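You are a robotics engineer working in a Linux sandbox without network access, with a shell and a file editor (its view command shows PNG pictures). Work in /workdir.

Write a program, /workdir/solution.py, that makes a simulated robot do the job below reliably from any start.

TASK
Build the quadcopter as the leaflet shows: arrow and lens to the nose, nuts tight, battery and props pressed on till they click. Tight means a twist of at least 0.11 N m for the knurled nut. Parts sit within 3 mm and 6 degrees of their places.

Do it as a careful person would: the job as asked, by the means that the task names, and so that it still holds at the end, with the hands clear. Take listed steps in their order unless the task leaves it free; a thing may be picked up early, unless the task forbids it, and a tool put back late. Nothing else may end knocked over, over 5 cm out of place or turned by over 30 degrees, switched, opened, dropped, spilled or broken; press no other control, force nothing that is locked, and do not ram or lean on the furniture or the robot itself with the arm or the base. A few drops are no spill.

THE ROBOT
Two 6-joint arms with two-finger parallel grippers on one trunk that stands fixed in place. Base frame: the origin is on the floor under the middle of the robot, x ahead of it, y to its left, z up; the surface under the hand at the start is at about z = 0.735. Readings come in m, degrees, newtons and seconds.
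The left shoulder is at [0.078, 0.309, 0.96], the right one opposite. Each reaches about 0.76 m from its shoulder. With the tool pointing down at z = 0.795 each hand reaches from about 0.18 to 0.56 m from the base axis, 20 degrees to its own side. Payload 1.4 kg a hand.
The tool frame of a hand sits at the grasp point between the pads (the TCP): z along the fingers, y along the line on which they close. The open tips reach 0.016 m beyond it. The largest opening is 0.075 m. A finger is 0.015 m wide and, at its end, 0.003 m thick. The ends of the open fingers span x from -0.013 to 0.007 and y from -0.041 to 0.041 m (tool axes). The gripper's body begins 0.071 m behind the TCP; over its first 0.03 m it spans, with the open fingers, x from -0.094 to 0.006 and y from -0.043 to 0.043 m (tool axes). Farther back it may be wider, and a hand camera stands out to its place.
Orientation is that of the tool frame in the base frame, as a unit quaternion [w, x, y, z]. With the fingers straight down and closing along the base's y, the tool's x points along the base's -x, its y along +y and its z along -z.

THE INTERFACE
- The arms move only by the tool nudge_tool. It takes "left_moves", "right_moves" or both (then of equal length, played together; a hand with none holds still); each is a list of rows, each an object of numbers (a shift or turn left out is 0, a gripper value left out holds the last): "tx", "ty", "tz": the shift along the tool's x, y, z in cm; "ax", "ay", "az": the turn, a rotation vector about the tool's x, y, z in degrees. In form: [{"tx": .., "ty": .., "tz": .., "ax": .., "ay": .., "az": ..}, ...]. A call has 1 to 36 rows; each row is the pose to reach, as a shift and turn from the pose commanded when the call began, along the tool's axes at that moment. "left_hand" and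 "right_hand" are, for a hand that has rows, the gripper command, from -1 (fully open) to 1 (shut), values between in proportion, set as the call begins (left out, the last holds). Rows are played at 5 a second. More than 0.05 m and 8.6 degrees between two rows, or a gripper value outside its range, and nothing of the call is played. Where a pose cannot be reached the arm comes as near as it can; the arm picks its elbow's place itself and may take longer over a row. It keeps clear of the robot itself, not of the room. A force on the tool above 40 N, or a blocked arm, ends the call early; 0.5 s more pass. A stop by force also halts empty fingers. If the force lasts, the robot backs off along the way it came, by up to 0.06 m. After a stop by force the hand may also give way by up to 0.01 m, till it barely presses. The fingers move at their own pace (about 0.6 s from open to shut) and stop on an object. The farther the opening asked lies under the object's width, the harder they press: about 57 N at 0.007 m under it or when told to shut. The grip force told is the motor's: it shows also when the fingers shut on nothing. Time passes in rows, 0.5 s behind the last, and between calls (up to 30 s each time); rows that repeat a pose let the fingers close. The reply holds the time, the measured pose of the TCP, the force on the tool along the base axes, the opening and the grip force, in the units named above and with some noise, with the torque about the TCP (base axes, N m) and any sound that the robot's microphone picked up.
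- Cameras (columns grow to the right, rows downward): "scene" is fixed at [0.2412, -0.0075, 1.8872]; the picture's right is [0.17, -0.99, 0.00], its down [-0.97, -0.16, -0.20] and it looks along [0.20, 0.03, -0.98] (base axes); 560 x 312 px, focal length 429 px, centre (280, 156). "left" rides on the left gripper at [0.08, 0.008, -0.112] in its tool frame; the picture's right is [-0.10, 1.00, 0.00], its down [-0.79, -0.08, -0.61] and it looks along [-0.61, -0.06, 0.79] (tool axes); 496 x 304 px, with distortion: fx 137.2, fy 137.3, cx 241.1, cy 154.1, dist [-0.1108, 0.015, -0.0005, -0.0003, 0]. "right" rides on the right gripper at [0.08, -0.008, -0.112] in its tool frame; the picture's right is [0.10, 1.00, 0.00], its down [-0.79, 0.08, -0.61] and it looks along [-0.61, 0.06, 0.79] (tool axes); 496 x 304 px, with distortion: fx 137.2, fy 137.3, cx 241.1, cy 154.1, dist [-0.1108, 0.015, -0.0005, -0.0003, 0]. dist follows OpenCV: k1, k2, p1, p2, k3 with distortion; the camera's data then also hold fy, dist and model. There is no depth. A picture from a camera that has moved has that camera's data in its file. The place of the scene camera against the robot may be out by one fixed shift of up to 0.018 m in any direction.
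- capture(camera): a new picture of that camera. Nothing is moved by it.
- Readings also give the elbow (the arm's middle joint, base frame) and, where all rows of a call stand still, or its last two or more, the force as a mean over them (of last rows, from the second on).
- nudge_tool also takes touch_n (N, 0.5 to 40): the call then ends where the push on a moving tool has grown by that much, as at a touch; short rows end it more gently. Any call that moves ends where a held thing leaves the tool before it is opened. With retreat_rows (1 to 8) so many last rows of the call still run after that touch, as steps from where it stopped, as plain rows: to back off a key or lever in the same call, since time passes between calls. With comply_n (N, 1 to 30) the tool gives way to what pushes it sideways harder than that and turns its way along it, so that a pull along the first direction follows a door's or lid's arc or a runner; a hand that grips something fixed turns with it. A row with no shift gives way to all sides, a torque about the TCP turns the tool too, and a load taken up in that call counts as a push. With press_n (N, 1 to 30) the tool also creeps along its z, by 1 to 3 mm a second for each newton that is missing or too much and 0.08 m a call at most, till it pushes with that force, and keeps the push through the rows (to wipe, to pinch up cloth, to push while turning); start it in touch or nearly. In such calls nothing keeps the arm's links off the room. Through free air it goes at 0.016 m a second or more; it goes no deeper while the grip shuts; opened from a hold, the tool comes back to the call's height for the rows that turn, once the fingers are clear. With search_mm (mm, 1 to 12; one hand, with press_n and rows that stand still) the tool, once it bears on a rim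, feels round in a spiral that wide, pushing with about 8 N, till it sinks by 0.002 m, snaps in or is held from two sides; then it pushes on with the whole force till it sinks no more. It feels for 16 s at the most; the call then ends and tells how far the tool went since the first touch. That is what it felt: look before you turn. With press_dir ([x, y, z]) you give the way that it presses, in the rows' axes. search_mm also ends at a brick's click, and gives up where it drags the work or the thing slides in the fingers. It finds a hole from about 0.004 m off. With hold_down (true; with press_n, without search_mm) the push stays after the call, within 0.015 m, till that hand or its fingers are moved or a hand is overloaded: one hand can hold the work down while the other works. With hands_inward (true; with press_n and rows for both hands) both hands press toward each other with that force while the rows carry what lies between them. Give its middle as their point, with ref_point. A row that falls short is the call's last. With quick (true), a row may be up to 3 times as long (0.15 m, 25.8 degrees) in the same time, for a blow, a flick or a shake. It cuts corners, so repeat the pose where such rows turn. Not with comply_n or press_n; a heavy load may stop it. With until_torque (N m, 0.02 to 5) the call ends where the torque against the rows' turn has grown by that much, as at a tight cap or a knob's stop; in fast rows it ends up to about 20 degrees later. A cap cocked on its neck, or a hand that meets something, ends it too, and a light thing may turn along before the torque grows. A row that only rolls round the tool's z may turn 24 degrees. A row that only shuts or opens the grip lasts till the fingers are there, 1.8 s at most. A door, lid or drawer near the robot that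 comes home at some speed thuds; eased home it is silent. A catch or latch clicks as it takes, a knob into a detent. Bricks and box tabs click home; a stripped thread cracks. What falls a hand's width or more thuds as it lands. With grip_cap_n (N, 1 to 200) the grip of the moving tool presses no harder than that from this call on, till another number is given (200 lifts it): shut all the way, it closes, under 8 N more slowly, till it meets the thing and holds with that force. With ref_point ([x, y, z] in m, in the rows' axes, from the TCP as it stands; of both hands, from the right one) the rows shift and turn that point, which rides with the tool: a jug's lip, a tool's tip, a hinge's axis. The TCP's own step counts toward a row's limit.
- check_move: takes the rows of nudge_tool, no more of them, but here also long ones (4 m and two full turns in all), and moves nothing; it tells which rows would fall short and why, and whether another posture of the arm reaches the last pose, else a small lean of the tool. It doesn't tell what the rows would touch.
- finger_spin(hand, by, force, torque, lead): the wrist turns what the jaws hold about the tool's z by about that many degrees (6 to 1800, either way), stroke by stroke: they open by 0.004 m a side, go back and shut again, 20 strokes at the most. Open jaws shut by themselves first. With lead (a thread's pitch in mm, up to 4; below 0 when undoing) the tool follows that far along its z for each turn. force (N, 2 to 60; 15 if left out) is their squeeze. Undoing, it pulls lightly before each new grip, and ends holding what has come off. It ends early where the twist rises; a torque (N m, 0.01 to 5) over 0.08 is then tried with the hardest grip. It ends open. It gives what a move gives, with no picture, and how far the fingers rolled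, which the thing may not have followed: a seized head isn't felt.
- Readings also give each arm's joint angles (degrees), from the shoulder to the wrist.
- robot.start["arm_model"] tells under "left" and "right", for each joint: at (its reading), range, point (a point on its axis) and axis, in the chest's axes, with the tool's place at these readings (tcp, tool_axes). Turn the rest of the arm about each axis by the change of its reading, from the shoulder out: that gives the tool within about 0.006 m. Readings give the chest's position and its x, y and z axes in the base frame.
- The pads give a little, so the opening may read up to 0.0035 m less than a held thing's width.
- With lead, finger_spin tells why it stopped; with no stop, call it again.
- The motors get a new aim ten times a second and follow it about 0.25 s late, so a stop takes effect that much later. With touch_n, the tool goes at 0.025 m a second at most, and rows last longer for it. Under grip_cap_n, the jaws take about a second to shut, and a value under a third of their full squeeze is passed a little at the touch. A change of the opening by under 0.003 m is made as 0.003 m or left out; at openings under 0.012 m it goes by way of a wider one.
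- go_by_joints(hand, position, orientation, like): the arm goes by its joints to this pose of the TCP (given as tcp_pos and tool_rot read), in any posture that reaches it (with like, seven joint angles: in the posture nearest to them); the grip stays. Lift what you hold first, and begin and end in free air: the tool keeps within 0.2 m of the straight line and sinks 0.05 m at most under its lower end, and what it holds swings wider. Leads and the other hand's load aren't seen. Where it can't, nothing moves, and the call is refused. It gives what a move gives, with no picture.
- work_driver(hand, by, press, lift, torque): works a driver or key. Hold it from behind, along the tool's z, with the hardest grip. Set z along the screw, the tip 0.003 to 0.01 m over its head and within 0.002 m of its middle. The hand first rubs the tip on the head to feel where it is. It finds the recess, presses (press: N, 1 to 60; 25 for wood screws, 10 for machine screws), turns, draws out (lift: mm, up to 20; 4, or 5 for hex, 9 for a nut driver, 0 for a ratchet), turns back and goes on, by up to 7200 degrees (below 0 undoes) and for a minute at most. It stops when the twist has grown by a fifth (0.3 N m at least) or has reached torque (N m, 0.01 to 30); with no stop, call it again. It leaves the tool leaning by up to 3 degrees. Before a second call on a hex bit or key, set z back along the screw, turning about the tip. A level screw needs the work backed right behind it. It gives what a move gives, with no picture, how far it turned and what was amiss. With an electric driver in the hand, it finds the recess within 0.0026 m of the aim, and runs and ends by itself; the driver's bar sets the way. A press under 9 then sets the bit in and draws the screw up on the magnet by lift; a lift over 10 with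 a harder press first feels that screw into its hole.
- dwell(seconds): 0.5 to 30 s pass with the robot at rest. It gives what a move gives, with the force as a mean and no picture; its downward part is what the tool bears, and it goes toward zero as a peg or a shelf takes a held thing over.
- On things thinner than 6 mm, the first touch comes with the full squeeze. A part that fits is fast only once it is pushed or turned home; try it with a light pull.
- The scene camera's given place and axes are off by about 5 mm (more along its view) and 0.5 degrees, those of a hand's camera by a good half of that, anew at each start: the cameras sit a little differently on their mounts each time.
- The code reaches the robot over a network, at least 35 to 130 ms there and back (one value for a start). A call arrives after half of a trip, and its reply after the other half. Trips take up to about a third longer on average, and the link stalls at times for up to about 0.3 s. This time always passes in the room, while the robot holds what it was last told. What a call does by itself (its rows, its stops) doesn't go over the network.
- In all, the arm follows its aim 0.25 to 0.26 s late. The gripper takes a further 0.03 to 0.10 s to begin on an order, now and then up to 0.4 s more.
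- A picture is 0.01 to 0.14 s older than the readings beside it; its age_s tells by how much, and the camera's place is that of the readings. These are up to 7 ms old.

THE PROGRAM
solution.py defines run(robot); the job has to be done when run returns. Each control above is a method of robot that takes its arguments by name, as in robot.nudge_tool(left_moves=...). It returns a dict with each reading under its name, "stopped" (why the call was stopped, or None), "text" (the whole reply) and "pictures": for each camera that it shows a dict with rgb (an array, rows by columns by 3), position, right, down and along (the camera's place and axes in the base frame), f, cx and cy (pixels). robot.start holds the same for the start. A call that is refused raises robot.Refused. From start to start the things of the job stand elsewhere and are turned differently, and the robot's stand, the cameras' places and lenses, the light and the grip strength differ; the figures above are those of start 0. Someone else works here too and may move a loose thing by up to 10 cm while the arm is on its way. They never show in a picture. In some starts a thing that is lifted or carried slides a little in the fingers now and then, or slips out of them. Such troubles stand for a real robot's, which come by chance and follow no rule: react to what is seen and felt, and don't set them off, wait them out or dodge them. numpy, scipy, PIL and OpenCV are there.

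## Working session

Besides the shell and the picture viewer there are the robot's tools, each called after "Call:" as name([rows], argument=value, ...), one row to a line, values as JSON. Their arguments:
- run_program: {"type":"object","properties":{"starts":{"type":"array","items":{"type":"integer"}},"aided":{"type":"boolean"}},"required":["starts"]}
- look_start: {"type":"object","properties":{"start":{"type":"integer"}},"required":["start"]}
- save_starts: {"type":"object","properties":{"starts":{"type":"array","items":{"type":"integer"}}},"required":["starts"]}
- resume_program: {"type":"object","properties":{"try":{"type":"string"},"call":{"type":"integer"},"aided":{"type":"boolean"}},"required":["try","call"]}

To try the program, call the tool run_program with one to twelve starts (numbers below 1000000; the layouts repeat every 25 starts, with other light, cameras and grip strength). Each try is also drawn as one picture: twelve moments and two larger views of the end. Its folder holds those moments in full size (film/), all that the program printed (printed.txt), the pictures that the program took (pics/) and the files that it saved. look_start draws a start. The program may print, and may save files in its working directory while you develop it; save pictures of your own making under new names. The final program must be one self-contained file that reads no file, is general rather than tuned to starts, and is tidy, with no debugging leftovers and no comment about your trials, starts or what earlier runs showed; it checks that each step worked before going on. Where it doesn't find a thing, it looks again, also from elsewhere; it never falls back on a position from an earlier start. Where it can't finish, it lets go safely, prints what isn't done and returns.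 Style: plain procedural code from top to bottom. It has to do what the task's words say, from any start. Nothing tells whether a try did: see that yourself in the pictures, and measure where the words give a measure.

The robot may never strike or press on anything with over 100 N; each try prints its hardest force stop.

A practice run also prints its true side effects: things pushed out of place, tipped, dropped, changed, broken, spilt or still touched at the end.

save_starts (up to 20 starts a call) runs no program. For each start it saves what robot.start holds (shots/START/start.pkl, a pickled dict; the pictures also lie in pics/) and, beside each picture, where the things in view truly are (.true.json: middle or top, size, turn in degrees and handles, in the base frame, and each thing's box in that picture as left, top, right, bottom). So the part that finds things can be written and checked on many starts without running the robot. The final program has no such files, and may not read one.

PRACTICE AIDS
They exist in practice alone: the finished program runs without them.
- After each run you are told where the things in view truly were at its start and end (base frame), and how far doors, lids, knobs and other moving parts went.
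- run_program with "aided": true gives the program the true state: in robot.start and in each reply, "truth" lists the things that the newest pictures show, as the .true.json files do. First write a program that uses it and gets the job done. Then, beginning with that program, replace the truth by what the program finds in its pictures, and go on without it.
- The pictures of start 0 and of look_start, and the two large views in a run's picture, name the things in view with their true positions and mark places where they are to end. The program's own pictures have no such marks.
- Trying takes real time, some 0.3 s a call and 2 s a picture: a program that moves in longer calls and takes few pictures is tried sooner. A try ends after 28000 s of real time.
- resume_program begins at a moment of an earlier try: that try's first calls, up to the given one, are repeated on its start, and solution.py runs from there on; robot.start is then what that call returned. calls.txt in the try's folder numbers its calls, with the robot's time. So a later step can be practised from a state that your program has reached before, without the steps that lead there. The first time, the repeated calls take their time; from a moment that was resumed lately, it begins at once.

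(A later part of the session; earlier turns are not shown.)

```bash
cd /workdir && cat src/f_belief.py src/g_see.py src/h_room.py
```

```text
# ---------------------------------------------------------------- what is believed, and how surely

# One Kalman filter holds the robot's place against the board, each arm's reading errors and every part's pose.
KIT = {'frame': 1, 'arm': 4, 'clamp': 1, 'driver': 1, 'camera': 1, 'autopilot': 1, 'deck': 1, 'nut': 4, 'battery': 1,
       'green prop': 2, 'orange prop': 2}
OFFSET, DRIFT, SAG, MOUNT, SWELL, PER_ARM = 0, 6, 12, 18, 24, 25
UNKNOWNS = 6 + 2 * PER_ARM + 6 * sum(KIT.values())
DRIFT_SPREAD = np.array([.2, .2, .2, .3, .3, .3])
WORLD, ARMS, THINGS = {}, {}, {}


def spreads(mm, degrees):
    return np.r_[np.broadcast_to(mm, 3) * MM, np.radians(np.broadcast_to(degrees, 3))]


def begin_belief(start):
    """Sets up the filter; the board is first taken to lie straight ahead."""
    WORLD.update(stand=pose((-0.53, 0, -0.747)), board=np.eye(4), reading=start, views=[])
    first = [spreads((100, 100, 3), (.3, .3, 1.5))]
    for i, hand in enumerate(SIDE):
        ARMS[hand] = {'slot': 6 + PER_ARM * i, 'errors': np.zeros(PER_ARM), 'q': read_angles(hand, start),
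                      'opening': start[hand + '_opening']}
        given = inverse(tool_at(hand, ARMS[hand]['q'])) @ make_view(start['pictures'][hand])['T']
        ARMS[hand].update(given_mount=given, mount=given)
        first += [[1.5, 1.5, 1.5, 2, 2.5, 4], DRIFT_SPREAD, [0, .15, .15, .6, .6, 1], spreads(3, .5), [.25]]
    THINGS.clear()
    for kind, count in KIT.items():
        for i in range(count):
            THINGS[kind if count == 1 else f'{kind} {i + 1}'] = {
                'kind': kind, 'slot': 6 + 2 * PER_ARM + 6 * len(THINGS), 'T': np.eye(4), 'hand': None,
                'known': False, 'placed': False}
    WORLD['spread'] = np.diag(np.concatenate(first + [np.zeros(6 * len(THINGS))]) ** 2)


def read_angles(hand, reading):
    turned = tool_at(hand, np.array(reading[hand + '_joint angles'])[JOINTS])[:3, :3]
    return joints_for(hand, pose(reading[hand + '_tcp_pos'], turned))


def angle_errors(hand, q):
    e = ARMS[hand]['errors']
    return e[OFFSET:DRIFT] + e[DRIFT:SAG] + e[SAG:MOUNT] * weight_torques(hand, q)


def tool_pose(hand, q=None):
    """Where the tool truly is in the board's frame when the joints read q."""
    q = ARMS[hand]['q'] if q is None else np.asarray(q)
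    return WORLD['stand'] @ tool_at(hand, q + angle_errors(hand, q.reshape(-1, 6).mean(0)))


def readings_for(hand, T):
    """What the joints read when the tool truly is at T; for a stack of poses, roughly."""
    q = joints_for(hand, inverse(WORLD['stand']) @ T)
    if q.ndim > 1:
        return q - angle_errors(hand, np.array([0, 55, 80, 20, 90, 0.0]))
    return q - angle_errors(hand, q - angle_errors(hand, q))


def place_of(name):
    thing = THINGS[name]
    return tool_pose(thing['hand']) @ thing['T'] if thing['hand'] else thing['T']


def held_by(hand):
    return next((name for name, thing in THINGS.items() if thing['hand'] == hand), None)


def lever(origin, point):
    L = np.eye(6)
    L[:3, 3:] = np.cross(np.eye(3), point - origin).T
    return L


def both(R):
    return np.kron(np.eye(2), R)


def tool_slopes(hand, point):
    """How a point that rides with the tool shifts and turns with each unknown."""
    stand, q, slot = WORLD['stand'], ARMS[hand]['q'], ARMS[hand]['slot']
    J = both(stand[:3, :3]) @ joint_slopes(hand, q + angle_errors(hand, q), (point - stand[:3, 3]) @ stand[:3, :3])
    A = np.zeros((6, UNKNOWNS))
    A[:, :6] = lever(np.zeros(3), point)
    A[:, slot:slot + MOUNT] = np.c_[J, J, J * weight_torques(hand, q)]
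    return A


def camera_slopes(hand, point):
    tool, slot = tool_pose(hand), ARMS[hand]['slot'] + MOUNT
    A = tool_slopes(hand, point)
    A[:, slot:slot + 6] = lever((tool @ ARMS[hand]['mount'])[:3, 3], point) @ both(tool[:3, :3])
    return A


def thing_slopes(name):
    hand, slot = THINGS[name]['hand'], THINGS[name]['slot']
    A = tool_slopes(hand, place_of(name)[:3, 3]) if hand else np.zeros((6, UNKNOWNS))
    A[:, slot:slot + 6] = both(tool_pose(hand)[:3, :3]) if hand else np.eye(6)
    return A


def correct(step):
    WORLD['stand'] = nudged(np.eye(4), step[:6]) @ WORLD['stand']
    for arm in ARMS.values():
        own = step[arm['slot']:arm['slot'] + PER_ARM]
        arm['errors'] = arm['errors'] + own
        arm['mount'] = nudged(arm['mount'], own[MOUNT:SWELL])
    for thing in THINGS.values():
        thing['T'] = nudged(thing['T'], step[thing['slot']:thing['slot'] + 6])


def learn(A, surprise, spread):
    """Takes in that A times the unknowns' errors is the surprise, give or take the spread."""
    P = WORLD['spread']
    gain = np.linalg.solve(A @ P @ A.T + np.diag(np.square(spread)), A @ P).T
    P = P - gain @ A @ P
    WORLD['spread'] = (P + P.T) / 2
    correct(gain @ surprise)


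def loosen(slot, spread):
    i = slot + np.arange(len(spread))
    WORLD['spread'][i, i] += np.square(spread)


def loosen_about(name, point, spread):
    """Makes a thing's pose less sure by shifts, and by turns about a point; all in the frame that it rides with."""
    slot, L = THINGS[name]['slot'], lever(point, THINGS[name]['T'][:3, 3])
    WORLD['spread'][slot:slot + 6, slot:slot + 6] += L @ np.diag(np.square(spread)) @ L.T


def put(name, T, spread):
    """Forgets all about a thing's pose and takes it to be T in the board's frame."""
    thing, P = THINGS[name], WORLD['spread']
    thing.update(T=T, hand=None, known=True)
    P[thing['slot']:thing['slot'] + 6] = P[:, thing['slot']:thing['slot'] + 6] = 0
    loosen(thing['slot'], spread)


def hand_over(name, hand):
    """From now on the thing rides with that hand, or with none."""
    thing, T, A = THINGS[name], place_of(name), thing_slopes(name)
    if hand:
        tool = tool_pose(hand)
        T, A = inverse(tool) @ T, both(tool[:3, :3].T) @ (A - tool_slopes(hand, T[:3, 3]))
    F = np.eye(UNKNOWNS)
    F[thing['slot']:thing['slot'] + 6] = A
    WORLD['spread'] = F @ WORLD['spread'] @ F.T
    thing.update(T=T, hand=hand)


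def note_motion(hand, q):
    """Play in the gears makes the readings' errors wander as the joints turn."""
    arm = ARMS[hand]
    travel = abs(q - arm['q'])
    keep = np.exp(-(travel + 0.15 * travel.sum()) / 25)
    i = arm['slot'] + DRIFT + np.arange(6)
    WORLD['spread'][i] *= keep[:, None]
    WORLD['spread'][:, i] *= keep
    loosen(i[0], DRIFT_SPREAD * np.sqrt(1 - keep ** 2))
    arm['errors'][DRIFT:SAG] *= keep
    arm['q'] = q


def note_reading(reading):
    WORLD['reading'] = reading
    for hand, arm in ARMS.items():
        note_motion(hand, read_angles(hand, reading))
        arm['opening'] = reading[hand + '_opening']
# ---------------------------------------------------------------- fitting the shapes to the pictures

def scene_now(hand=None):
    """The shapes and poses of all that is known, by name; a hand's fingers and its load if one is given."""
    scene = {name: (SHAPES[name], WORLD['board']) for name in ('board', 'table')}
    scene.update({name: (SHAPES[thing['kind']], place_of(name)) for name, thing in THINGS.items()
                  if thing['known'] and thing['hand'] in (None, hand)})
    if hand:
        scene['fingers'] = make_shape(finger_solids(ARMS[hand]['opening'])), tool_pose(hand)
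    return scene


def camera_pose(hand):
    return tool_pose(hand) @ ARMS[hand]['mount']


def coarse_pixels(view, step=6):
    rows, columns = view['image'].shape[:2]
    return np.mgrid[step // 2:columns:step, step // 2:rows:step].reshape(2, -1).T


def balance(view, scene):
    """Scales the picture's colours so that the lit board is white."""
    pixels = coarse_pixels(view)
    colour = cast(list(scene.values()), view['T'][:3, 3], rays_through(view, pixels))[3]
    seen = view['image'][pixels[:, 1], pixels[:, 0]][colour == COLOUR_ID['mat']]
    seen = seen[np.ptp(seen, axis=1) < 0.25 * seen.mean(1)]
    if len(seen) > 30:
        level = seen.mean(1)
        low, high = np.percentile(level, [50, 90])
        view['image'] /= np.median(seen[(level >= low) & (level <= high)], axis=0)


def nearest_edges(offsets, merits, shift, scale):
    """For each outline sample moved by the shift: the way to its likeliest edge and that edge's weight."""
    miss = offsets - shift[..., None]
    weight = merits / (1 + (miss / scale) ** 2) ** 2
    best = weight.argmax(-1)[..., None]
    return np.take_along_axis(miss, best, -1)[..., 0], np.take_along_axis(weight, best, -1)[..., 0]


def best_start(B, offsets, merits, reach):
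    """Tries several starting guesses z, for which the samples move by B z, and gives the best outcome."""
    some = slice(None, None, 1 + len(B) // 250)
    B, offsets, merits = B[some], offsets[some], merits[some]
    ways = np.linalg.svd(B, full_matrices=False)[2][:6]
    B = B @ ways.T
    z = np.random.default_rng(0).normal(size=(32, len(ways))) * np.linspace(0, 1.6, 32)[:, None]
    for scale in np.geomspace(max(reach / 4, 1), 0.8, 7):
        miss, weight = nearest_edges(offsets, merits, z @ B.T, scale)
        weight = weight / scale ** 2
        H = (B.T * weight[:, None]) @ B + np.eye(len(ways))
        z = z + np.linalg.solve(H, ((weight * miss) @ B - z)[..., None])[..., 0]
    worth = nearest_edges(offsets, merits, z @ B.T, 1.2)[1].sum(1) - 0.7 * (z * z).sum(1)
    return z[worth.argmax()] @ ways


def fit_outlines(view, scene, names, S, swell):
    """Finds the twists of the named shapes (and the change in how far bright areas swell) that suit the picture.

    S is their spread beforehand. Gives the twists, the information on them, and for each shape the
    number of outline samples in view and the share of them that found an edge.
    """
    values, vectors = np.linalg.eigh(S)
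    L = vectors * np.sqrt(np.maximum(values, 0))
    z, unsure, wanted = np.zeros(len(S)), np.eye(len(S)), [list(scene).index(name) for name in names]
    for attempt in range(4):
        y, moved = L @ z, list(scene.values())
        for i, k in enumerate(wanted):
            moved[k] = moved[k][0], nudged(moved[k][1], y[6 * i:6 * i + 6])
        samples = outline_samples(view, moved, wanted)
        if samples is None:
            return None
        G, J = pixel_slopes(view, samples['world'], samples['normal']), np.zeros((len(samples['world']), len(S)))
        for i, k in enumerate(wanted):
            own = samples['thing'] == k
            J[own, 6 * i:6 * i + 6] = np.c_[G[own], np.cross(samples['world'][own] - moved[k][1][:3, 3], G[own])]
        J[:, -1] = np.clip((PALETTE[samples['inside']] - PALETTE[samples['outside']]).mean(1) / 0.4, -1, 1)
        B = J @ L
        reach = int(np.clip(2.5 + 3 * np.percentile(np.sqrt(((B @ unsure) * B).sum(1)), 80), 2, 16 if not attempt else 6))
        offsets, merits = find_edges(view, samples, reach)
        offsets, weighted = offsets - J[:, -1:] * (swell + y[-1]), merits * samples['weight'][:, None]
        step = best_start(B, offsets, weighted, reach) if not attempt and reach > 2 else np.zeros(len(S))
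        for scale in (1.5, 1.0, 0.7, 0.7):
            miss, weight = nearest_edges(offsets, weighted, B @ step, scale)
            unsure = np.linalg.inv((B.T * weight) @ B / 0.6 ** 2 + np.eye(len(S)))
            step += unsure @ (B.T @ (weight * miss) / 0.6 ** 2 - z - step)
        z += step
        if attempt and np.percentile(abs(B @ step), 90) < 0.5:
            break
    found = (np.minimum(merits / 0.3, 1) * (abs(offsets - (B @ step)[:, None]) < 1)).max(1) * samples['weight']
    counts = np.array([samples['weight'][samples['thing'] == k].sum() for k in wanted])
    shares = np.array([found[samples['thing'] == k].sum() for k in wanted]) / (counts + 1e-9)
    return L @ z, (J.T * weight) @ J / 0.6 ** 2, counts, shares, z @ z


def take_in(hand, view, names, least_share=0.0):
    """Corrects the belief by the outlines of the named things, unless too few of them are found.

    Gives the number of outline samples in view, the share of them that was found, and how unlikely the correction is.
    """
    scene, arm = scene_now(hand), ARMS[hand]
    view['T'] = camera_pose(hand)
    rows = []
    for name in names:
        origin = scene[name][1][:3, 3]
        own = thing_slopes(name) if name in THINGS else tool_slopes(hand, origin) if name == 'fingers' else 0
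        rows.append(own - camera_slopes(hand, origin))
    A, P = np.concatenate(rows + [np.eye(UNKNOWNS)[[arm['slot'] + SWELL]]]), WORLD['spread']
    slack = [spreads(.3, .08) if name == 'board' else spreads(.4, .3) if name == 'fingers' else spreads(.12, .25)
             for name in names]
    S = A @ P @ A.T + np.diag(np.concatenate(slack + [[.1]]) ** 2)
    for i, (shape, T) in enumerate(scene[name] for name in names):
        depth_doubt = (T[:3, 3] - view['T'][:3, 3]) * 0.2 * MM / shape['radius']
        S[6 * i:6 * i + 3, 6 * i:6 * i + 3] += np.outer(depth_doubt, depth_doubt)
    fit = fit_outlines(view, scene, names, S, arm['errors'][SWELL])
    if fit is None:
        return 0, 0, 0
    y, H, counts, shares, strain = fit
    count, share = counts.sum(), counts @ shares / counts.sum()
    if share >= least_share and count > 6:
        P = P - P @ A.T @ np.linalg.solve(np.eye(len(S)) + H @ S, H) @ A @ P
        correct(WORLD['spread'] @ A.T @ np.linalg.solve(S, y))
        WORLD['spread'] = (P + P.T) / 2
        view['T'] = camera_pose(hand)
    return count, share, strain


def take_in_load(hand, view, name):
    """Like take_in for a held part: it counts as having stayed as it was unless a slid or swung pose suits far better."""
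    thing = THINGS[name]
    before, spread = thing['T'], WORLD['spread']
    stayed, tried = take_in(hand, view, [name], 2), []
    for swing in (0, -15, 15, -30, 30, -50, 50):
        if max([stayed[1] - 0.1] + [t[0] for t in tried]) < 0.6:
            thing['T'], WORLD['spread'] = pose(PAD, turn(1, swing)) @ pose(-PAD) @ before, spread.copy()
            loosen_about(name, PAD, spreads((3, .3, 3), (1.5, 6, 1.5)))
            share, strain = take_in(hand, view, [name], 2)[1:]
            tried.append((share - strain / 200 - abs(swing) / 300, thing['T'], WORLD['spread']))
    merit, T, wider = max(tried, key=lambda t: t[0], default=(0, None, None))
    if merit > max(stayed[1] + 0.2, 0.5):
        print(name, 'has slid in the fingers')
        thing['T'], WORLD['spread'] = T, wider
        return take_in(hand, view, [name], 0.5)
    thing['T'], WORLD['spread'] = before, spread
    return take_in(hand, view, [name], 0.5) if thing.pop('just taken', False) else stayed


def digest(hand, picture):
    """Lets one picture of a hand's camera correct the belief; gives the picture as a view."""
    view = make_view(picture)
    note_motion(hand, joints_for(hand, view['T'] @ inverse(ARMS[hand]['given_mount'])))
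    view.update(T=camera_pose(hand), hand=hand, fits={}, load=[held_by(hand)])
    balance(view, scene_now(hand))
    eye = view['T'][:3, 3]
    near = sorted((np.linalg.norm(place_of(name)[:3, 3] - eye), name) for name, thing in THINGS.items()
                  if thing['known'] and thing['hand'] in (None, hand))
    fixed = ['board'] + [name for far, name in near if THINGS[name]['placed'] and far < 0.4]
    view['fits']['fingers'] = take_in(hand, view, ['fingers'], 0.5)
    view['fits']['board'] = take_in(hand, view, fixed, 0.4)
    for far, name in near:
        if THINGS[name]['hand']:
            view['fits'][name] = take_in_load(hand, view, name)
        elif far < 0.33 and name not in fixed:
            view['fits'][name] = take_in(hand, view, [name], 0.5)
    view['scene'] = scene_now(hand)
    return view
# ---------------------------------------------------------------- heights of all that stands on the table

MAP_CORNER, MAP_SIZE = np.array([-0.5, -0.75]), (900, 1500)
TABLE_TOP = -0.012
STAND = np.array([-0.14, 0.2, 0.009])


def top_heights(shape, T):
    """The cells (1 mm) that a shape covers, and the height of its top there."""
    corners = carry(T, shape['points'])[:, :2]
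    low = np.maximum(((corners.min(0) - MAP_CORNER) / MM).astype(int) - 1, 0)
    high = np.minimum(((corners.max(0) - MAP_CORNER) / MM).astype(int) + 3, MAP_SIZE)
    cells = np.mgrid[low[0]:max(high[0], low[0] + 1), low[1]:max(high[1], low[1] + 1)].reshape(2, -1).T
    eye = np.r_[corners.mean(0), 8.0]
    rays = unit(np.c_[MAP_CORNER + cells * MM, np.full(len(cells), 0.02)] - eye)
    depth, met = cast([(shape, T)], eye, rays)[:2]
    met = (met == 0) & (cells < MAP_SIZE).all(1)
    return tuple(cells[met].T), eye[2] + rays[met, 2] * depth[met]


def bare_heights():
    """The table with the board, its pads, stand and pegs, the leaflet, the shelves and the robot's own platform."""
    x, y = MAP_CORNER[:, None, None] + np.mgrid[:MAP_SIZE[0], :MAP_SIZE[1]] * MM
    H = np.where((x > -0.2133) & (x < 0.1733) & (abs(y) < 0.448), 0, TABLE_TOP).astype(np.float32)
    H[np.hypot(abs(x) - MOTOR * MM, abs(y) - MOTOR * MM) < 0.0125] = 0.003
    H[(abs(abs(x + 0.0025) - 0.0425) < 0.02) & (abs(y - 0.2) < 0.02)] = 0.0055
    H[np.hypot(x - STAND[0], y - STAND[1]) < 0.012] = STAND[2]
    for px, py in [(-175 + 46 * i, -355) for i in range(4)] + [(a, b) for a in (-100, -160) for b in (-172, -232)]:
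        H[np.hypot(x - px * MM, y - py * MM) < 0.0025] = 0.004
    H = np.where(abs(y) < 0.225, np.maximum(H, (x - 0.212) * 2.2), H)
    H[y > 0.65] = 0.6
    H[x < WORLD['stand'][0, 3] + 0.175] = 0.15
    return H.astype(np.float32)


def heights(without=()):
    if 'bare' not in WORLD:
        WORLD['bare'] = bare_heights()
    H = WORLD['bare'].copy()
    for name, thing in THINGS.items():
        if thing['known'] and not thing['hand'] and name not in without:
            if 'tops' not in thing or np.greater(gap_between(thing['tops'][0], thing['T']), 0.4).any():
                thing['tops'] = (thing['T'],) + top_heights(SHAPES[thing['kind']], thing['T'])
            _, cells, top = thing['tops']
            H[cells] = np.maximum(H[cells], top)
    return H


def height_at(H, points):
    cells = np.rint((points[..., :2] - MAP_CORNER) / MM).astype(np.int32)
    return H[cells[..., 0].clip(0, MAP_SIZE[0] - 1), cells[..., 1].clip(0, MAP_SIZE[1] - 1)]


def widened(H, mm):
    """The heights with everything grown sideways by about that much."""
    square = int(round(mm * 0.45))
    H = cv2.dilate(H, np.ones((2 * square + 1, 2 * square + 1), np.uint8))
    return cv2.dilate(H, cv2.getStructuringElement(cv2.MORPH_CROSS, (3, 3)), iterations=mm - square)


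def terrain(without=()):
    H = heights(without)
    return {mm: widened(H, mm) for mm in (1, 2, 4, 8, 16)}


FINGER_LEVELS = [-60, -40, -20, 0, 16]
FINGER_SIZES = [-50, -38, -24, -13.5, -5], [10, 10, 10, 7.4, 5.8], [27, 16, 6.5, 4.4, 3.2]


def finger_points():
    """Points over the skin of the finger at positive y, with the jaws shut."""
    points = []
    for z in np.r_[16:-20:-3.0, -20:-61:-4.0]:
        x0, x1, thick = (np.interp(z, FINGER_LEVELS, v) for v in FINGER_SIZES)
        points += [(x, thick, z) for x in np.linspace(x0, x1, 2 + int((x1 - x0) / 4))]
        points += [(x, y, z) for x in (x0, x1) for y in np.arange(0, thick - 1, 3)]
    return np.array(points) * MM


def body_points():
    """Points over the gripper's body, the wrist and the camera on its stalk."""
    box = [(x, y, z) for x in np.linspace(-94, 10, 9) for y in np.linspace(-46, 46, 8) for z in (-68, -84, -101)
           if z == -68 or x in (-94, 10) or abs(y) == 46]
    wrist = [(x, y, z) for x, y in ring(-44, 0, 36, 12) for z in (-120, -150, -180, -205)]
    ball = unit(np.mgrid[-1:2, -1:2, -1:2].reshape(3, -1).T) * 17
    camera = np.r_[ball + [82, 8, -114], ball + [82, -8, -114], np.linspace([10, 0, -106], [70, 0, -112], 6)]
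    return np.r_[box, wrist, camera] * MM


FINGER_POINTS, BODY_POINTS = finger_points(), body_points()


def headroom(maps, T, opening, finger_mm=2, body_mm=8):
    """How far the hand at each tool pose could sink, keeping these distances sideways; for the body, also downward."""
    finger = FINGER_POINTS + np.multiply.outer(opening, [[0, 0.5, 0]])
    fingers, body = carry(T, np.concatenate([finger, finger * [1, -1, 1]], -2)), carry(T, BODY_POINTS)
    return np.minimum((fingers[..., 2] - height_at(maps[finger_mm], fingers)).min(-1),
                      (body[..., 2] - height_at(maps[body_mm], body)).min(-1) - 0.6 * body_mm * MM)


def skin_points(shape, spacing=0.003):
    """Points along all edges of a shape."""
    A, B = shape['points'][shape['edges'][:, 0]], shape['points'][shape['edges'][:, 1]]
    points = np.concatenate([np.linspace(a, b, 2 + int(np.linalg.norm(b - a) / spacing)) for a, b in zip(A, B)])
    return points[np.unique(np.rint(points / spacing * 3), axis=0, return_index=True)[1]]


SKIN = {kind: skin_points(SHAPES[kind]) for kind in KIT}
WEIGHT_AT = {kind: SHAPES[kind]['middle'] * [0, 0, 0.9] + [0.066 * (kind == 'arm'), 0, 0] for kind in KIT}


def rested(kind, T, H=None):
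    """The pose near T in which a part lies at rest on the heights H, or on level ground."""
    for _ in range(4):
        points, centre = carry(T, SKIN[kind]), T[:3, 3] + T[:3, :3] @ WEIGHT_AT[kind]
        arms, ground = points - centre, 0 if H is None else height_at(H, points)
        rise = np.c_[np.ones(len(points)), arms[:, 1], -arms[:, 0]]
        sink, *tilt = linprog([1, 0, 0], -rise, points[:, 2] - ground, bounds=[(-1, 1), (-.12, .12), (-.12, .12)]).x
        step = np.r_[0, 0, sink, tilt, 0]
        T = nudged(T, lever(centre, T[:3, 3]) @ step)
        if np.abs(tilt).max() < 0.01:
            break
    return T
```

```bash
cd /workdir && cat src/i_move.py src/j_find.py src/k_spot.py
```

```text
# ---------------------------------------------------------------- moving arms with soft, sticky joints

STIFFNESS = np.radians([80, 80, 80, 10, 10, 10.0])
# A joint moves only when its command leads by some degrees: more under load, and not the same to both sides.
LOAD_FRICTION, SLACK = np.array([0, .12, 0, .5, 0, 0]), np.array([0, -.29, -.16, -.03, 0, 0])
PARKED = np.array([-15, 5, 95, 75, 90, 0.0])
OPEN = 0.075


def begin_arms(robot):
    """Each arm has its last command in joint angles, and what has been learnt about its friction."""
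    WORLD['robot'] = robot
    for hand, arm in ARMS.items():
        arm['friction'] = np.array([.25, .13, .8, .6, .72, .7])
        set_command(hand)


def set_command(hand):
    """Makes the commanded pose the measured one, so that both are known again."""
    T, q = tool_at(hand, ARMS[hand]['q']), ARMS[hand]['q']
    x, y, z, w = Rotation.from_matrix(T[:3, :3]).as_quat().tolist()
    ARMS[hand]['command'] = q
    try:
        note_reading(WORLD['robot'].go_by_joints(hand=hand, position=T[:3, 3].tolist(), orientation=[w, x, y, z],
                                                 like=np.insert(q, 2, 0).tolist()))
    except WORLD['robot'].Refused as refusal:
        print('could not set the command anew:', refusal)


def play(hand, commands, **options):
    """Plays joint commands as rows; tells whether all of them were played."""
    arm, rows = ARMS[hand], []
    for q in commands:
        last = rows[-1] if rows else arm['command']
        mm, degrees = gap_between(tool_at(hand, last), tool_at(hand, q))
        rows += list(np.linspace(last, q, 2 + int(max(mm / 42, degrees / 7.5)))[1:])
    for first in range(0, len(rows), 36):
        part = rows[first:first + 36]
        steps = inverse(tool_at(hand, arm['command'])) @ tool_at(hand, part)
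        steps = np.c_[steps[:, :3, 3] * 100, Rotation.from_matrix(steps[:, :3, :3]).as_rotvec(degrees=True)]
        moves = [dict(zip(('tx', 'ty', 'tz', 'ax', 'ay', 'az'), step)) for step in steps.tolist()]
        reply = WORLD['robot'].nudge_tool(**{hand + '_moves': moves}, **options)
        note_reading(reply)
        arm['command'] = part[-1]
        if reply['stopped'] or 'out of reach' in reply['text']:
            print('cut short:', reply['stopped'] or 'out of reach')
            set_command(hand)
            return False
    return True


def commands_along(hand, path):
    """Commands that drag the joints along a path; also the way that each one goes last, and where it should end."""
    at, way, commands = ARMS[hand]['q'], np.zeros(6), []
    band = ARMS[hand]['friction'] + LOAD_FRICTION * abs(weight_torques(hand, path[-1]))
    for q in path:
        way = np.where(abs(q - at) > 0.15, np.sign(q - at), way)
        at = np.where((q - at) * way > 0, q, at)
        commands.append(at + SLACK + way * band)
    return commands, way, at


def follow(hand, path, free=False, **options):
    """Moves along joint angles and ends with slack joints; a move through free air teaches about the friction."""
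    arm, before = ARMS[hand], ARMS[hand]['q']
    commands, way, end = commands_along(hand, path)
    if not play(hand, commands + commands[-1:] * 2 + [end + SLACK] * 2, **options):
        return False
    miss = end - arm['q']
    if free and abs(miss).max() > 3.5:
        print('the arm is not where it was sent')
        set_command(hand)
        return False
    if free and arm['q'][2] > 55:
        moved = np.ptp(np.r_[[before], path], axis=0) > 2
        arm['friction'] = arm['friction'] + 0.1 * moved * way * miss.clip(-0.6, 0.6)
    return True


def felt_force(hand):
    reading = WORLD['reading']
    return WORLD['stand'][:3, :3] @ reading.get(hand + '_mean force', reading[hand + '_wrist_force'])


def joint_line(hand, a, b, mm=30.0, degrees=6.0):
    """Joint angles from a (left out) to b, in steps that move the tool by no more than that."""
    far, turned = gap_between(tool_at(hand, a), tool_at(hand, b))
    return list(np.linspace(a, b, 2 + int(max(far / mm, turned / degrees, abs(b - a).max() / degrees)))[1:])


def risen(hand, q, height):
    """Joint angles with the tool that much higher, straight up as far as the arm reaches."""
    T = shifted(tool_at(hand, q), height * UP)
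    straight = joints_for(hand, T)
    for share in (1, 0.6, 0.3, 0):
        other = q + share * (straight - q)
        if spare(other) > min(spare(q), 0) - 2.5:
            break
    for _ in range(2):
        other[1] += (T[2, 3] - tool_at(hand, other)[2, 3]) / joint_slopes(hand, other)[2, 1]
    return other


def rising(hand, q, height, mm=12.0):
    return [risen(hand, q, h) for h in np.linspace(0, height, 2 + int(height / MM / mm))[1:]]


def free_height(maps, hand, q):
    """How far the hand and its load are above all that is near them, at one set of readings or several."""
    T, name = tool_pose(hand, q), held_by(hand)
    room = headroom(maps, T, max(ARMS[hand]['opening'], 0.04), 16, 16)
    if name:
        load = carry(T @ THINGS[name]['T'], SKIN[THINGS[name]['kind']][::3])
        room = np.minimum(room, (load[..., 2] - height_at(maps[16], load)).min(-1))
    return room


def travel(hand, goal, maps=None, **options):
    """Goes up, over and down to the joint readings of the goal."""
    for other in SIDE:
        if other != hand and abs(ARMS[other]['q'] - PARKED).max() > 6 and abs(goal - PARKED).max() > 1:
            travel(other, PARKED)
    maps = maps or terrain()
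    for _ in range(3):
        ends = ARMS[hand]['q'], np.asarray(goal, float)
        needs = [np.clip(0.02 - free_height(maps, hand, q), 0, 0.09) for q in ends]
        for extra in np.arange(0, 0.21, 0.02):
            up, down = ([q] + rising(hand, q, need + extra, 20) for q, need in zip(ends, needs))
            across = joint_line(hand, up[-1], down[-1])
            if free_height(maps, hand, np.array(across)).min() > 0.012:
                break
        if follow(hand, up[1:] + across + down[-2::-1], True, **options):
            return True
        if WORLD['reading']['stopped']:
            return False
    return False


def grip_value(opening):
    return float(np.clip(1 - 2 * opening / OPEN, -1, 1))


def set_jaws(hand, opening, **options):
    return play(hand, [ARMS[hand]['command']] * 6, **{hand + '_hand': grip_value(opening)}, **options)


def look(hand):
    view = digest(hand, WORLD['robot'].capture(camera=hand)['pictures'][hand])
    WORLD['views'] = WORLD['views'][-23:] + [view]
    return view


def pointing(hand, target, tilt, roll=0, swing=0):
    """Tool axes that lean outward from the shoulder toward a point."""
    toward = heading(target - carry(WORLD['stand'], shoulder(hand)[None])[0])
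    return turn(2, toward + np.asarray(swing)) @ turn(1, -np.asarray(tilt)) @ turn(2, roll) @ DOWN


def viewing_angles(hand, target, distance, maps, swing=0, least_tilt=0):
    """Readings at which the hand points at a target from that far off, leaning as little as it can."""
    tilt, swings, back = (v.ravel() for v in np.meshgrid(
        np.arange(least_tilt, 66, 5.0), swing * np.array([1, 0.5, 0]), distance + np.arange(0, 0.2, 0.02)))
    R = pointing(hand, target, tilt, 0, swings)
    T = pose(target - back[:, None] * R[:, :, 2], R)
    q = readings_for(hand, T)
    cost = tilt + abs(swings - swing) + back / MM
    for i in np.argsort(cost):
        if spare(q[i]) > 6 and headroom(maps, T[i], OPEN, 16, 16) > 0.02 and T[i, 2, 3] > 0.085:
            return q[i]
    return None
# ---------------------------------------------------------------- finding parts

# For each colour: its hue, the hue's leeway (degrees) and the least strength that counts.
TINTS = {'purple': (-104, 30, .3), 'red': (-40, 22, .55), 'blue': (-174, 25, .33), 'teal': (134, 24, .28),
         'green': (87, 28, .33), 'yellow': (31, 15, .7), 'brass': (31, 15, .55), 'orange': (0, 17, .8),
         'cork': (8, 18, .4)}
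UPRIGHT, SIDES, OVERTURNED = np.eye(3), [turn(0, 90), turn(0, -90)], turn(0, 180)
# For each kind: its telling colour, how far that lies from its origin, the turn that leaves it the same, its ways to lie.
LOOKS = {
    'battery': ('teal', 20, 180, [UPRIGHT, SIDES[0]]),
    'driver': ('blue', 20, 90, [UPRIGHT, OVERTURNED]),
    'autopilot': ('red', 20, 360, [UPRIGHT, OVERTURNED]),
    'camera': ('yellow', 15, 360, [UPRIGHT, OVERTURNED, turn(1, 90)] + SIDES),
    'deck': ('purple', 55, 360, [UPRIGHT, OVERTURNED] + SIDES),
    'arm': ('purple', 15, 360, [UPRIGHT] + SIDES),
    'green prop': ('green', 50, 360, [UPRIGHT, SIDES[0], turn(1, 13) @ OVERTURNED]),
    'orange prop': ('orange', 50, 360, [UPRIGHT, SIDES[0], turn(1, 13) @ OVERTURNED]),
    'nut': ('brass', 12, 180, [UPRIGHT, SIDES[0]]),
    'clamp': ('silver', 120, 90, [UPRIGHT])}
ANCHOR = {kind: np.array([ARM_LENGTH * MM * (kind == 'arm'), 0, 0.01]) for kind in KIT}


def tint_score(image, colour):
    """From -1 to 1: how surely each pixel has that colour."""
    r, g, b = np.moveaxis(np.log(image + 0.08), -1, 0)
    u, v = r - b, 2 * g - r - b
    strength = np.hypot(u, v)
    if colour == 'dark':
        return np.minimum((0.6 - image.mean(-1)) / 0.2, (0.45 - strength) / 0.1).clip(-0.4, 0.7)
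    if colour not in TINTS:
        return np.minimum((image.mean(-1) - 0.35) / 0.2, (0.3 - strength) / 0.1).clip(-0.5, 0)
    hue, leeway, least = TINTS[colour]
    off = abs((np.degrees(np.arctan2(v, u)) - hue + 180) % 360 - 180)
    return np.minimum((strength - least) / 0.12, (leeway - off) / 6).clip(-0.35, 1)


def edge_field(image, half):
    """Edges as complex numbers with twice their angle, near 1 in size where the step is well over half."""
    dx, dy = (cv2.Sobel(image, -1, *order).reshape(image.shape[:2] + (-1,)) / 4 for order in ((1, 0), (0, 1)))
    field = ((dx * dx - dy * dy) + 2j * dx * dy).mean(-1)
    return field / (abs(field) + half ** 2)


def ground_grid(centre, cell, size):
    steps = (np.stack(np.meshgrid(*(np.arange(n) - n // 2 for n in size)), -1)) * cell
    return centre + np.concatenate([steps, np.zeros_like(steps[..., :1])], -1)


def paint(shape, T, eye, centre, cell, canvas):
    """Draws a shape's colour numbers onto the ground, as seen from the eye."""
    points = carry(T, shape['points'])
    points = eye + (points - eye) * ((eye[2] - centre[2]) / np.maximum(eye[2] - points[:, 2], 0.01))[:, None]
    spots = ((points[:, :2] - centre[:2]) / cell + np.array(canvas.shape[::-1]) // 2).clip(-2000, 2000)
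    spots = np.rint(spots * 16).astype(np.int32)
    for s in np.argsort(shape['centres'] @ T[2, :3]):
        cv2.fillConvexPoly(canvas, cv2.convexHull(spots[shape['spans'][s]]), int(shape['colour'][s]) + 1, shift=4)
    return canvas


def ground_picture(view, centre, cell, size, others):
    """A view laid onto the ground, and how much each cell counts; the other things and the hand do not count."""
    if 'clear' not in view:
        pixels = coarse_pixels(view, 4)
        own = [view['scene'][name] for name in view['scene'] if name == 'fingers' or name in view.get('load', ())]
        clear = cast(own, view['T'][:3, 3], rays_through(view, pixels))[1] < 0
        clear = cv2.erode(clear.reshape(-1, len(view['image']) // 4).T.astype(np.float32), np.ones((3, 3)))
        view['clear'] = cv2.resize(clear, view['image'].shape[1::-1])
    points, eye = ground_grid(centre, cell, size), view['T'][:3, 3]
    pixels, far = project(view, points), np.linalg.norm(points - eye, axis=-1)
    sharpness = (cell * view['f'][0]) ** 2 * (eye[2] - centre[2]) / far ** 3
    weight = in_picture(view, pixels) * sample(view['clear'], pixels) * np.minimum(sharpness, (cell / 0.0012) ** 2)
    below = eye + (points - eye) * (eye[2] - TABLE_TOP) / (eye[2] - centre[2])
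    weight *= (below[..., 0] > -0.228) & (abs(below[..., 1]) < 0.615)
    taken = np.zeros(size[::-1], np.uint8)
    for shape, T in others:
        paint(shape, T, eye, centre, cell, taken)
    taken = cv2.dilate(taken, np.ones((3, 3)), iterations=max(1, round(0.002 / cell)))
    image = sample(cv2.GaussianBlur(view['image'], (0, 0), 0.5) if cell > 0.002 else view['image'], pixels)
    return image, (weight * (taken == 0)).astype(np.float32)


def match(shape, poses, views, centre, cell, size, others):
    """For each pose shifted by each whole number of cells: how well the views show the shape there.

    Also gives what a perfect likeness would score without a shift.
    """
    colours = [list(COLOURS)[c] for c in np.unique(shape['colour'])]
    total, perfect = np.zeros((len(poses), size, size // 2 + 1), np.complex64), np.zeros(len(poses))
    for view in views:
        image, weight = ground_picture(view, centre, cell, (size, size), others)
        edges = edge_field(np.log(image + 0.15), 0.16) * weight
        seen = np.array([tint_score(image, c) * weight for c in colours] + [edges.real, edges.imag], np.float32)
        drawn = np.zeros((len(poses),) + seen.shape, np.float32)
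        for i, T in enumerate(poses):
            canvas = paint(shape, T, view['T'][:3, 3], centre, cell / 2, np.zeros((2 * size, 2 * size), np.uint8))
            masks = np.stack([cv2.resize((canvas == COLOUR_ID[c] + 1).astype(np.float32), (size, size),
                                         interpolation=cv2.INTER_AREA) for c in colours], -1)
            edges = edge_field(masks, 0.3) * 0.0015 / cell
            drawn[i, :-2], drawn[i, -2], drawn[i, -1] = np.moveaxis(masks, -1, 0), edges.real, edges.imag
            telling = masks @ [c in TINTS or 0.7 * (c == 'dark') for c in colours]
            perfect[i] += ((telling + abs(edges)) * np.maximum(weight, 0.3 * weight.max())).sum()
        total += (fft.rfft2(seen) * fft.rfft2(drawn).conj()).sum(1)
    return fft.fftshift(fft.irfft2(total, (size, size)), axes=(1, 2)), perfect


def best_shifts(scores, cell, reach):
    """For each map of scores: the best one within reach of no shift, and its shift."""
    shifts = ground_grid(np.zeros(3), cell, scores.shape[1:]).reshape(-1, 3)
    near = np.nonzero(np.linalg.norm(shifts, axis=1) <= reach)[0]
    scores = scores.reshape(len(scores), -1)[:, near]
    return scores.max(1), shifts[near[scores.argmax(1)]]


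def peaks(scores, count, apart):
    """The rows and columns of the highest values that lie so many cells apart."""
    scores, found = scores.astype(np.float32), []
    while len(found) < count and scores.max() > 0:
        row, column = np.unravel_index(scores.argmax(), scores.shape)
        found.append((row, column))
        cv2.circle(scores, (int(column), int(row)), apart, 0, -1)
    return found


def locate_board(hand):
    """Looks for the frame in its jig with the cork pads round it, and tries each likely place on the board's outline."""
    picture = WORLD['robot'].capture(camera=hand)['pictures'][hand]
    view = make_view(picture)
    view.update(T=camera_pose(hand), scene=scene_now(hand))
    balance(view, view['scene'])
    landmark = make_shape(frame_solids() + board_solids()[2:6])
    poses, places = pose(R=turn(2, np.arange(-15, 16, 5))), ground_grid(np.zeros(3), 0.003, (240, 240))
    scores = match(landmark, poses, [view], np.zeros(3), 0.003, 240, [])[0] * (abs(places).max(-1) < 0.26)
    before, outcomes = copy.deepcopy((WORLD['stand'], WORLD['spread'], ARMS, THINGS)), []
    for row, column in peaks(scores.max(0), 6, 15):
        found = shifted(poses[scores[:, row, column].argmax()], places[row, column])
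        put('frame', np.eye(4), spreads((.4, .4, .1), (.05, .05, .4)))
        THINGS['frame']['placed'] = True
        learn(-camera_slopes(hand, found[:3, 3])[[0, 1, 5]], twist_between(np.eye(4), found)[[0, 1, 5]], [.008, .008, .05])
        fits = digest(hand, picture)['fits']
        count, share, _ = take_in(hand, view, ['frame'], 2)
        outcomes.append((min(fits['board'][1], share) * (count > 40), (WORLD['stand'], WORLD['spread'], {**ARMS}, {**THINGS})))
        recall(copy.deepcopy(before))
    share, outcome = max(outcomes, key=lambda o: o[0], default=(0, None))
    if share > 0.55:
        recall(outcome)
    return share > 0.55


def recall(belief):
    WORLD['stand'], WORLD['spread'], arms, things = belief
    ARMS.update(arms)
    THINGS.update(things)


def find_board():
    """Points a hand at the middle of the table, and at other places if need be, till the board is found."""
    for x, y in ((0, 0), (0, 0), (-0.06, -0.1), (-0.06, 0.1), (0.05, 0.1), (0.05, -0.1)):
        hand = 'right' if ARMS['right']['q'][0] < PARKED[0] + 6 else 'left'
        WORLD['bare'] = np.full(MAP_SIZE, 0.07, np.float32)
        q = viewing_angles(hand, np.array([x, y, 0]), 0.16, terrain(), least_tilt=10)
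        if q is not None and travel(hand, q) and locate_board(hand):
            del WORLD['bare']
            return True
    return False


def survey(shift=0.0):
    """Both hands take pictures all over the board from high up; gives the views."""
    views, maps = [], terrain()
    for hand in ('right', 'left'):
        for i, y in enumerate((-0.04, 0.12, 0.27, 0.42)):
            for x, swing in ((-0.13, 20), (0.07, -20))[::1 - i % 2 * 2]:
                target = np.array([x + shift, (y + shift) * SIDE[hand], 0])
                q = viewing_angles(hand, target, 0.12, maps, swing * (-1) ** i, 5)
                if q is not None and travel(hand, q, maps):
                    views.append(look(hand))
    return views


LYING = {kind: [shifted(T, -carry(T, ANCHOR[kind][None])[0] * [1, 1, 0])
                for T in (rested(kind, pose(R=R)) for R in LOOKS[kind][3])] for kind in LOOKS}


def standing_about(name):
    """The shapes and poses of the other things that are known and not held."""
    return [(SHAPES[thing['kind']], thing['T']) for other, thing in THINGS.items()
            if other != name and thing['known'] and not thing['hand']]


def likely_spots(name, views, count):
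    """Places on the table where the views show the part's telling colour."""
    colour = LOOKS[THINGS[name]['kind']][0]
    centre, cell, size = np.array([-0.01, 0, 0.008]), 0.003, (146, 426)
    if colour not in TINTS:
        return [STAND * [1, 1, 0]]
    total, weights = 0, 0.3
    for view in views:
        image, weight = ground_picture(view, centre, cell, size, standing_about(name))
        total, weights = total + tint_score(image, colour).clip(0) * weight, weights + weight
    scores = cv2.GaussianBlur(total / weights, (0, 0), 2) - 0.05
    return [ground_grid(centre, cell, size)[spot] * [1, 1, 0] for spot in peaks(scores, count, 8)]


def best_views(views, point, count):
    """The views that show the ground round a point best."""
    worth = [ground_picture(view, point, 0.003, (16, 16), [])[1].mean() for view in views]
    return [views[i] for i in np.argsort(worth)[::-1][:count] if worth[i] > 0.25 * max(worth) > 0]


def refined(name, T, views, H):
    """The pose near T at which the part rests on the heights H and suits the views, and how well its edges do."""
    kind = THINGS[name]['kind']
    for spread in (spreads((2.5, 2.5, 1), (3, 3, 4)), spreads((1, 1, .5), (1.5, 1.5, 2))):
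        if kind != 'clamp' or np.linalg.norm((T[:3, 3] - STAND)[:2]) > 0.012:
            T = rested(kind, T, H)
        L = lever(carry(T, SHAPES[kind]['middle'][None])[0], T[:3, 3])
        P, merit = L @ np.diag(spread ** 2) @ L.T, 0
        for view in views:
            scene = {**{key: value for key, value in view['scene'].items() if key not in THINGS},
                     **dict(enumerate(standing_about(name))), name: (SHAPES[kind], T)}
            S = np.diag(np.r_[spreads(.6, .5), .2] ** 2)
            S[:6, :6] += P
            fit = fit_outlines(view, scene, [name], S, ARMS[view['hand']]['errors'][SWELL])
            if fit and fit[2][0] > 6:
                T = nudged(T, P @ np.linalg.solve(S, fit[0])[:6])
                P = P - P @ np.linalg.solve(np.eye(7) + fit[1] @ S, fit[1])[:6, :6] @ P
                merit += fit[2][0] * (fit[3][0] - 0.4) - fit[4] / 2
    return T, merit


def likeness(name, T, views):
    """How well the views show the part at T: the score, and its share of a perfect one."""
    shape = SHAPES[THINGS[name]['kind']]
    middle, cell = carry(T, shape['middle'][None])[0], 0.0012
    size = fft.next_fast_len(int(2.6 * shape['radius'] / cell) + 16)
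    outcomes = [match(shape, [T], [view], middle, cell, size + size % 2, standing_about(name)) for view in views]
    score = sum(best_shifts(scores, cell, 0.0018)[0][0] for scores, _ in outcomes)
    return score, score / (3 + sum(perfect[0] for _, perfect in outcomes))


def poses_at(name, spot, views, reach, H):
    """Tries every way that the part can lie within reach of a spot; gives its likeness and pose, the best first."""
    kind = THINGS[name]['kind']
    shape, symmetry = SHAPES[kind], LOOKS[kind][2]
    views = best_views(views, spot, 3)
    if not views:
        return []
    extent = np.linalg.norm(shape['points'] - ANCHOR[kind], axis=1).max()
    cell, step = np.clip(extent / 16, 0.0012, 0.0028), np.clip(0.7 / extent, 6, 15)
    size = 2 * fft.next_fast_len(int((1.15 * extent + reach) / cell) + 4)
    ground = shifted(np.eye(4), spot + UP * min(height_at(H, spot), 0))
    if kind == 'clamp':
        ground[2, 3] = 0.005
    found = []
    for lying in LYING[kind]:
        poses = ground @ pose(R=turn(2, np.arange(0, symmetry, step))) @ lying
        scores, perfect = match(shape, poses, views, carry(poses[0], ANCHOR[kind][None])[0], cell, size,
                                standing_about(name))
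        scores, shifts = best_shifts(scores, cell, reach)
        tops = (scores >= np.roll(scores, 1)) & (scores >= np.roll(scores, -1))
        tops = [i for i in np.argsort(-scores) if tops[i]][:4 if kind in ('autopilot', 'camera') else 2]
        found += [(scores[i], shifted(poses[i], shifts[i])) for i in tops]
    least = max(0.75 * max(score for score, _ in found), 0)
    found = [refined(name, T, views, H) for score, T in found if score > least]
    found = [(likeness(name, T, views), T, merit) for T, merit in found]
    found.sort(key=lambda f: -(0.12 * f[0][0] + f[2]) * (1 + 0.1 * f[1][2, 2]))
    return [(share, T) for (_, share), T, _ in found]


def note_lying(name, T):
    """Takes a loose part to be at T; one that stands on level ground is known to touch it all round."""
    put(name, T, spreads(1, 2))
    rest = rested(THINGS[name]['kind'], T, heights([name]))
    if lean(rest) < 0.2 and lean(T) < 5 and min(abs(rest[2, 3]), abs(rest[2, 3] - TABLE_TOP)) < 0.0003:
        learn(thing_slopes(name)[2:5], twist_between(T, rest)[2:5], spreads(.15, .25)[2:5])


def find_parts(views):
    """Looks in the views for every part whose place is not known; tells whether all are known now."""
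    for kind in LOOKS:
        missing = [name for name, thing in THINGS.items() if thing['kind'] == kind and not thing['known']]
        tried = []
        while missing:
            name, H = missing.pop(0), heights()
            outcomes = [(likeness(name, T, best_views(views, T[:3, 3], 3))[1], T) for _, T in tried]
            for spot in likely_spots(name, views, 6):
                if all(np.linalg.norm(spot - other) > 0.012 for other, _ in tried) and all(o[0] < 0.4 for o in outcomes):
                    for share, T in poses_at(name, spot, views, LOOKS[kind][1] * MM, H)[:1]:
                        tried.append((spot, T))
                        outcomes.append((share, T))
            share, T = max(outcomes, key=lambda o: o[0], default=(0, None))
            if share > 0.2:
                note_lying(name, T)
    return all(thing['known'] for thing in THINGS.values())


def look_round(point, distance=0.09):
    """Pictures of a place from two sides, by the hand that is nearer to it."""
    hand = 'left' if carry(inverse(WORLD['stand']), point[None])[0, 1] > 0 else 'right'
    views, maps = [], terrain()
    for swing in (30, -30):
        q = viewing_angles(hand, point * [1, 1, 0], distance, maps, swing, 15)
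        if q is not None and travel(hand, q, maps):
            views.append(look(hand))
    return views


def find_again(name):
    """Forgets where a part is and looks for it: near its last place first, then everywhere."""
    last = carry(place_of(name), ANCHOR[THINGS[name]['kind']][None])[0]
    THINGS[name].update(known=False, hand=None, placed=False)
    return find_parts(look_round(last)) or find_parts(survey())
```

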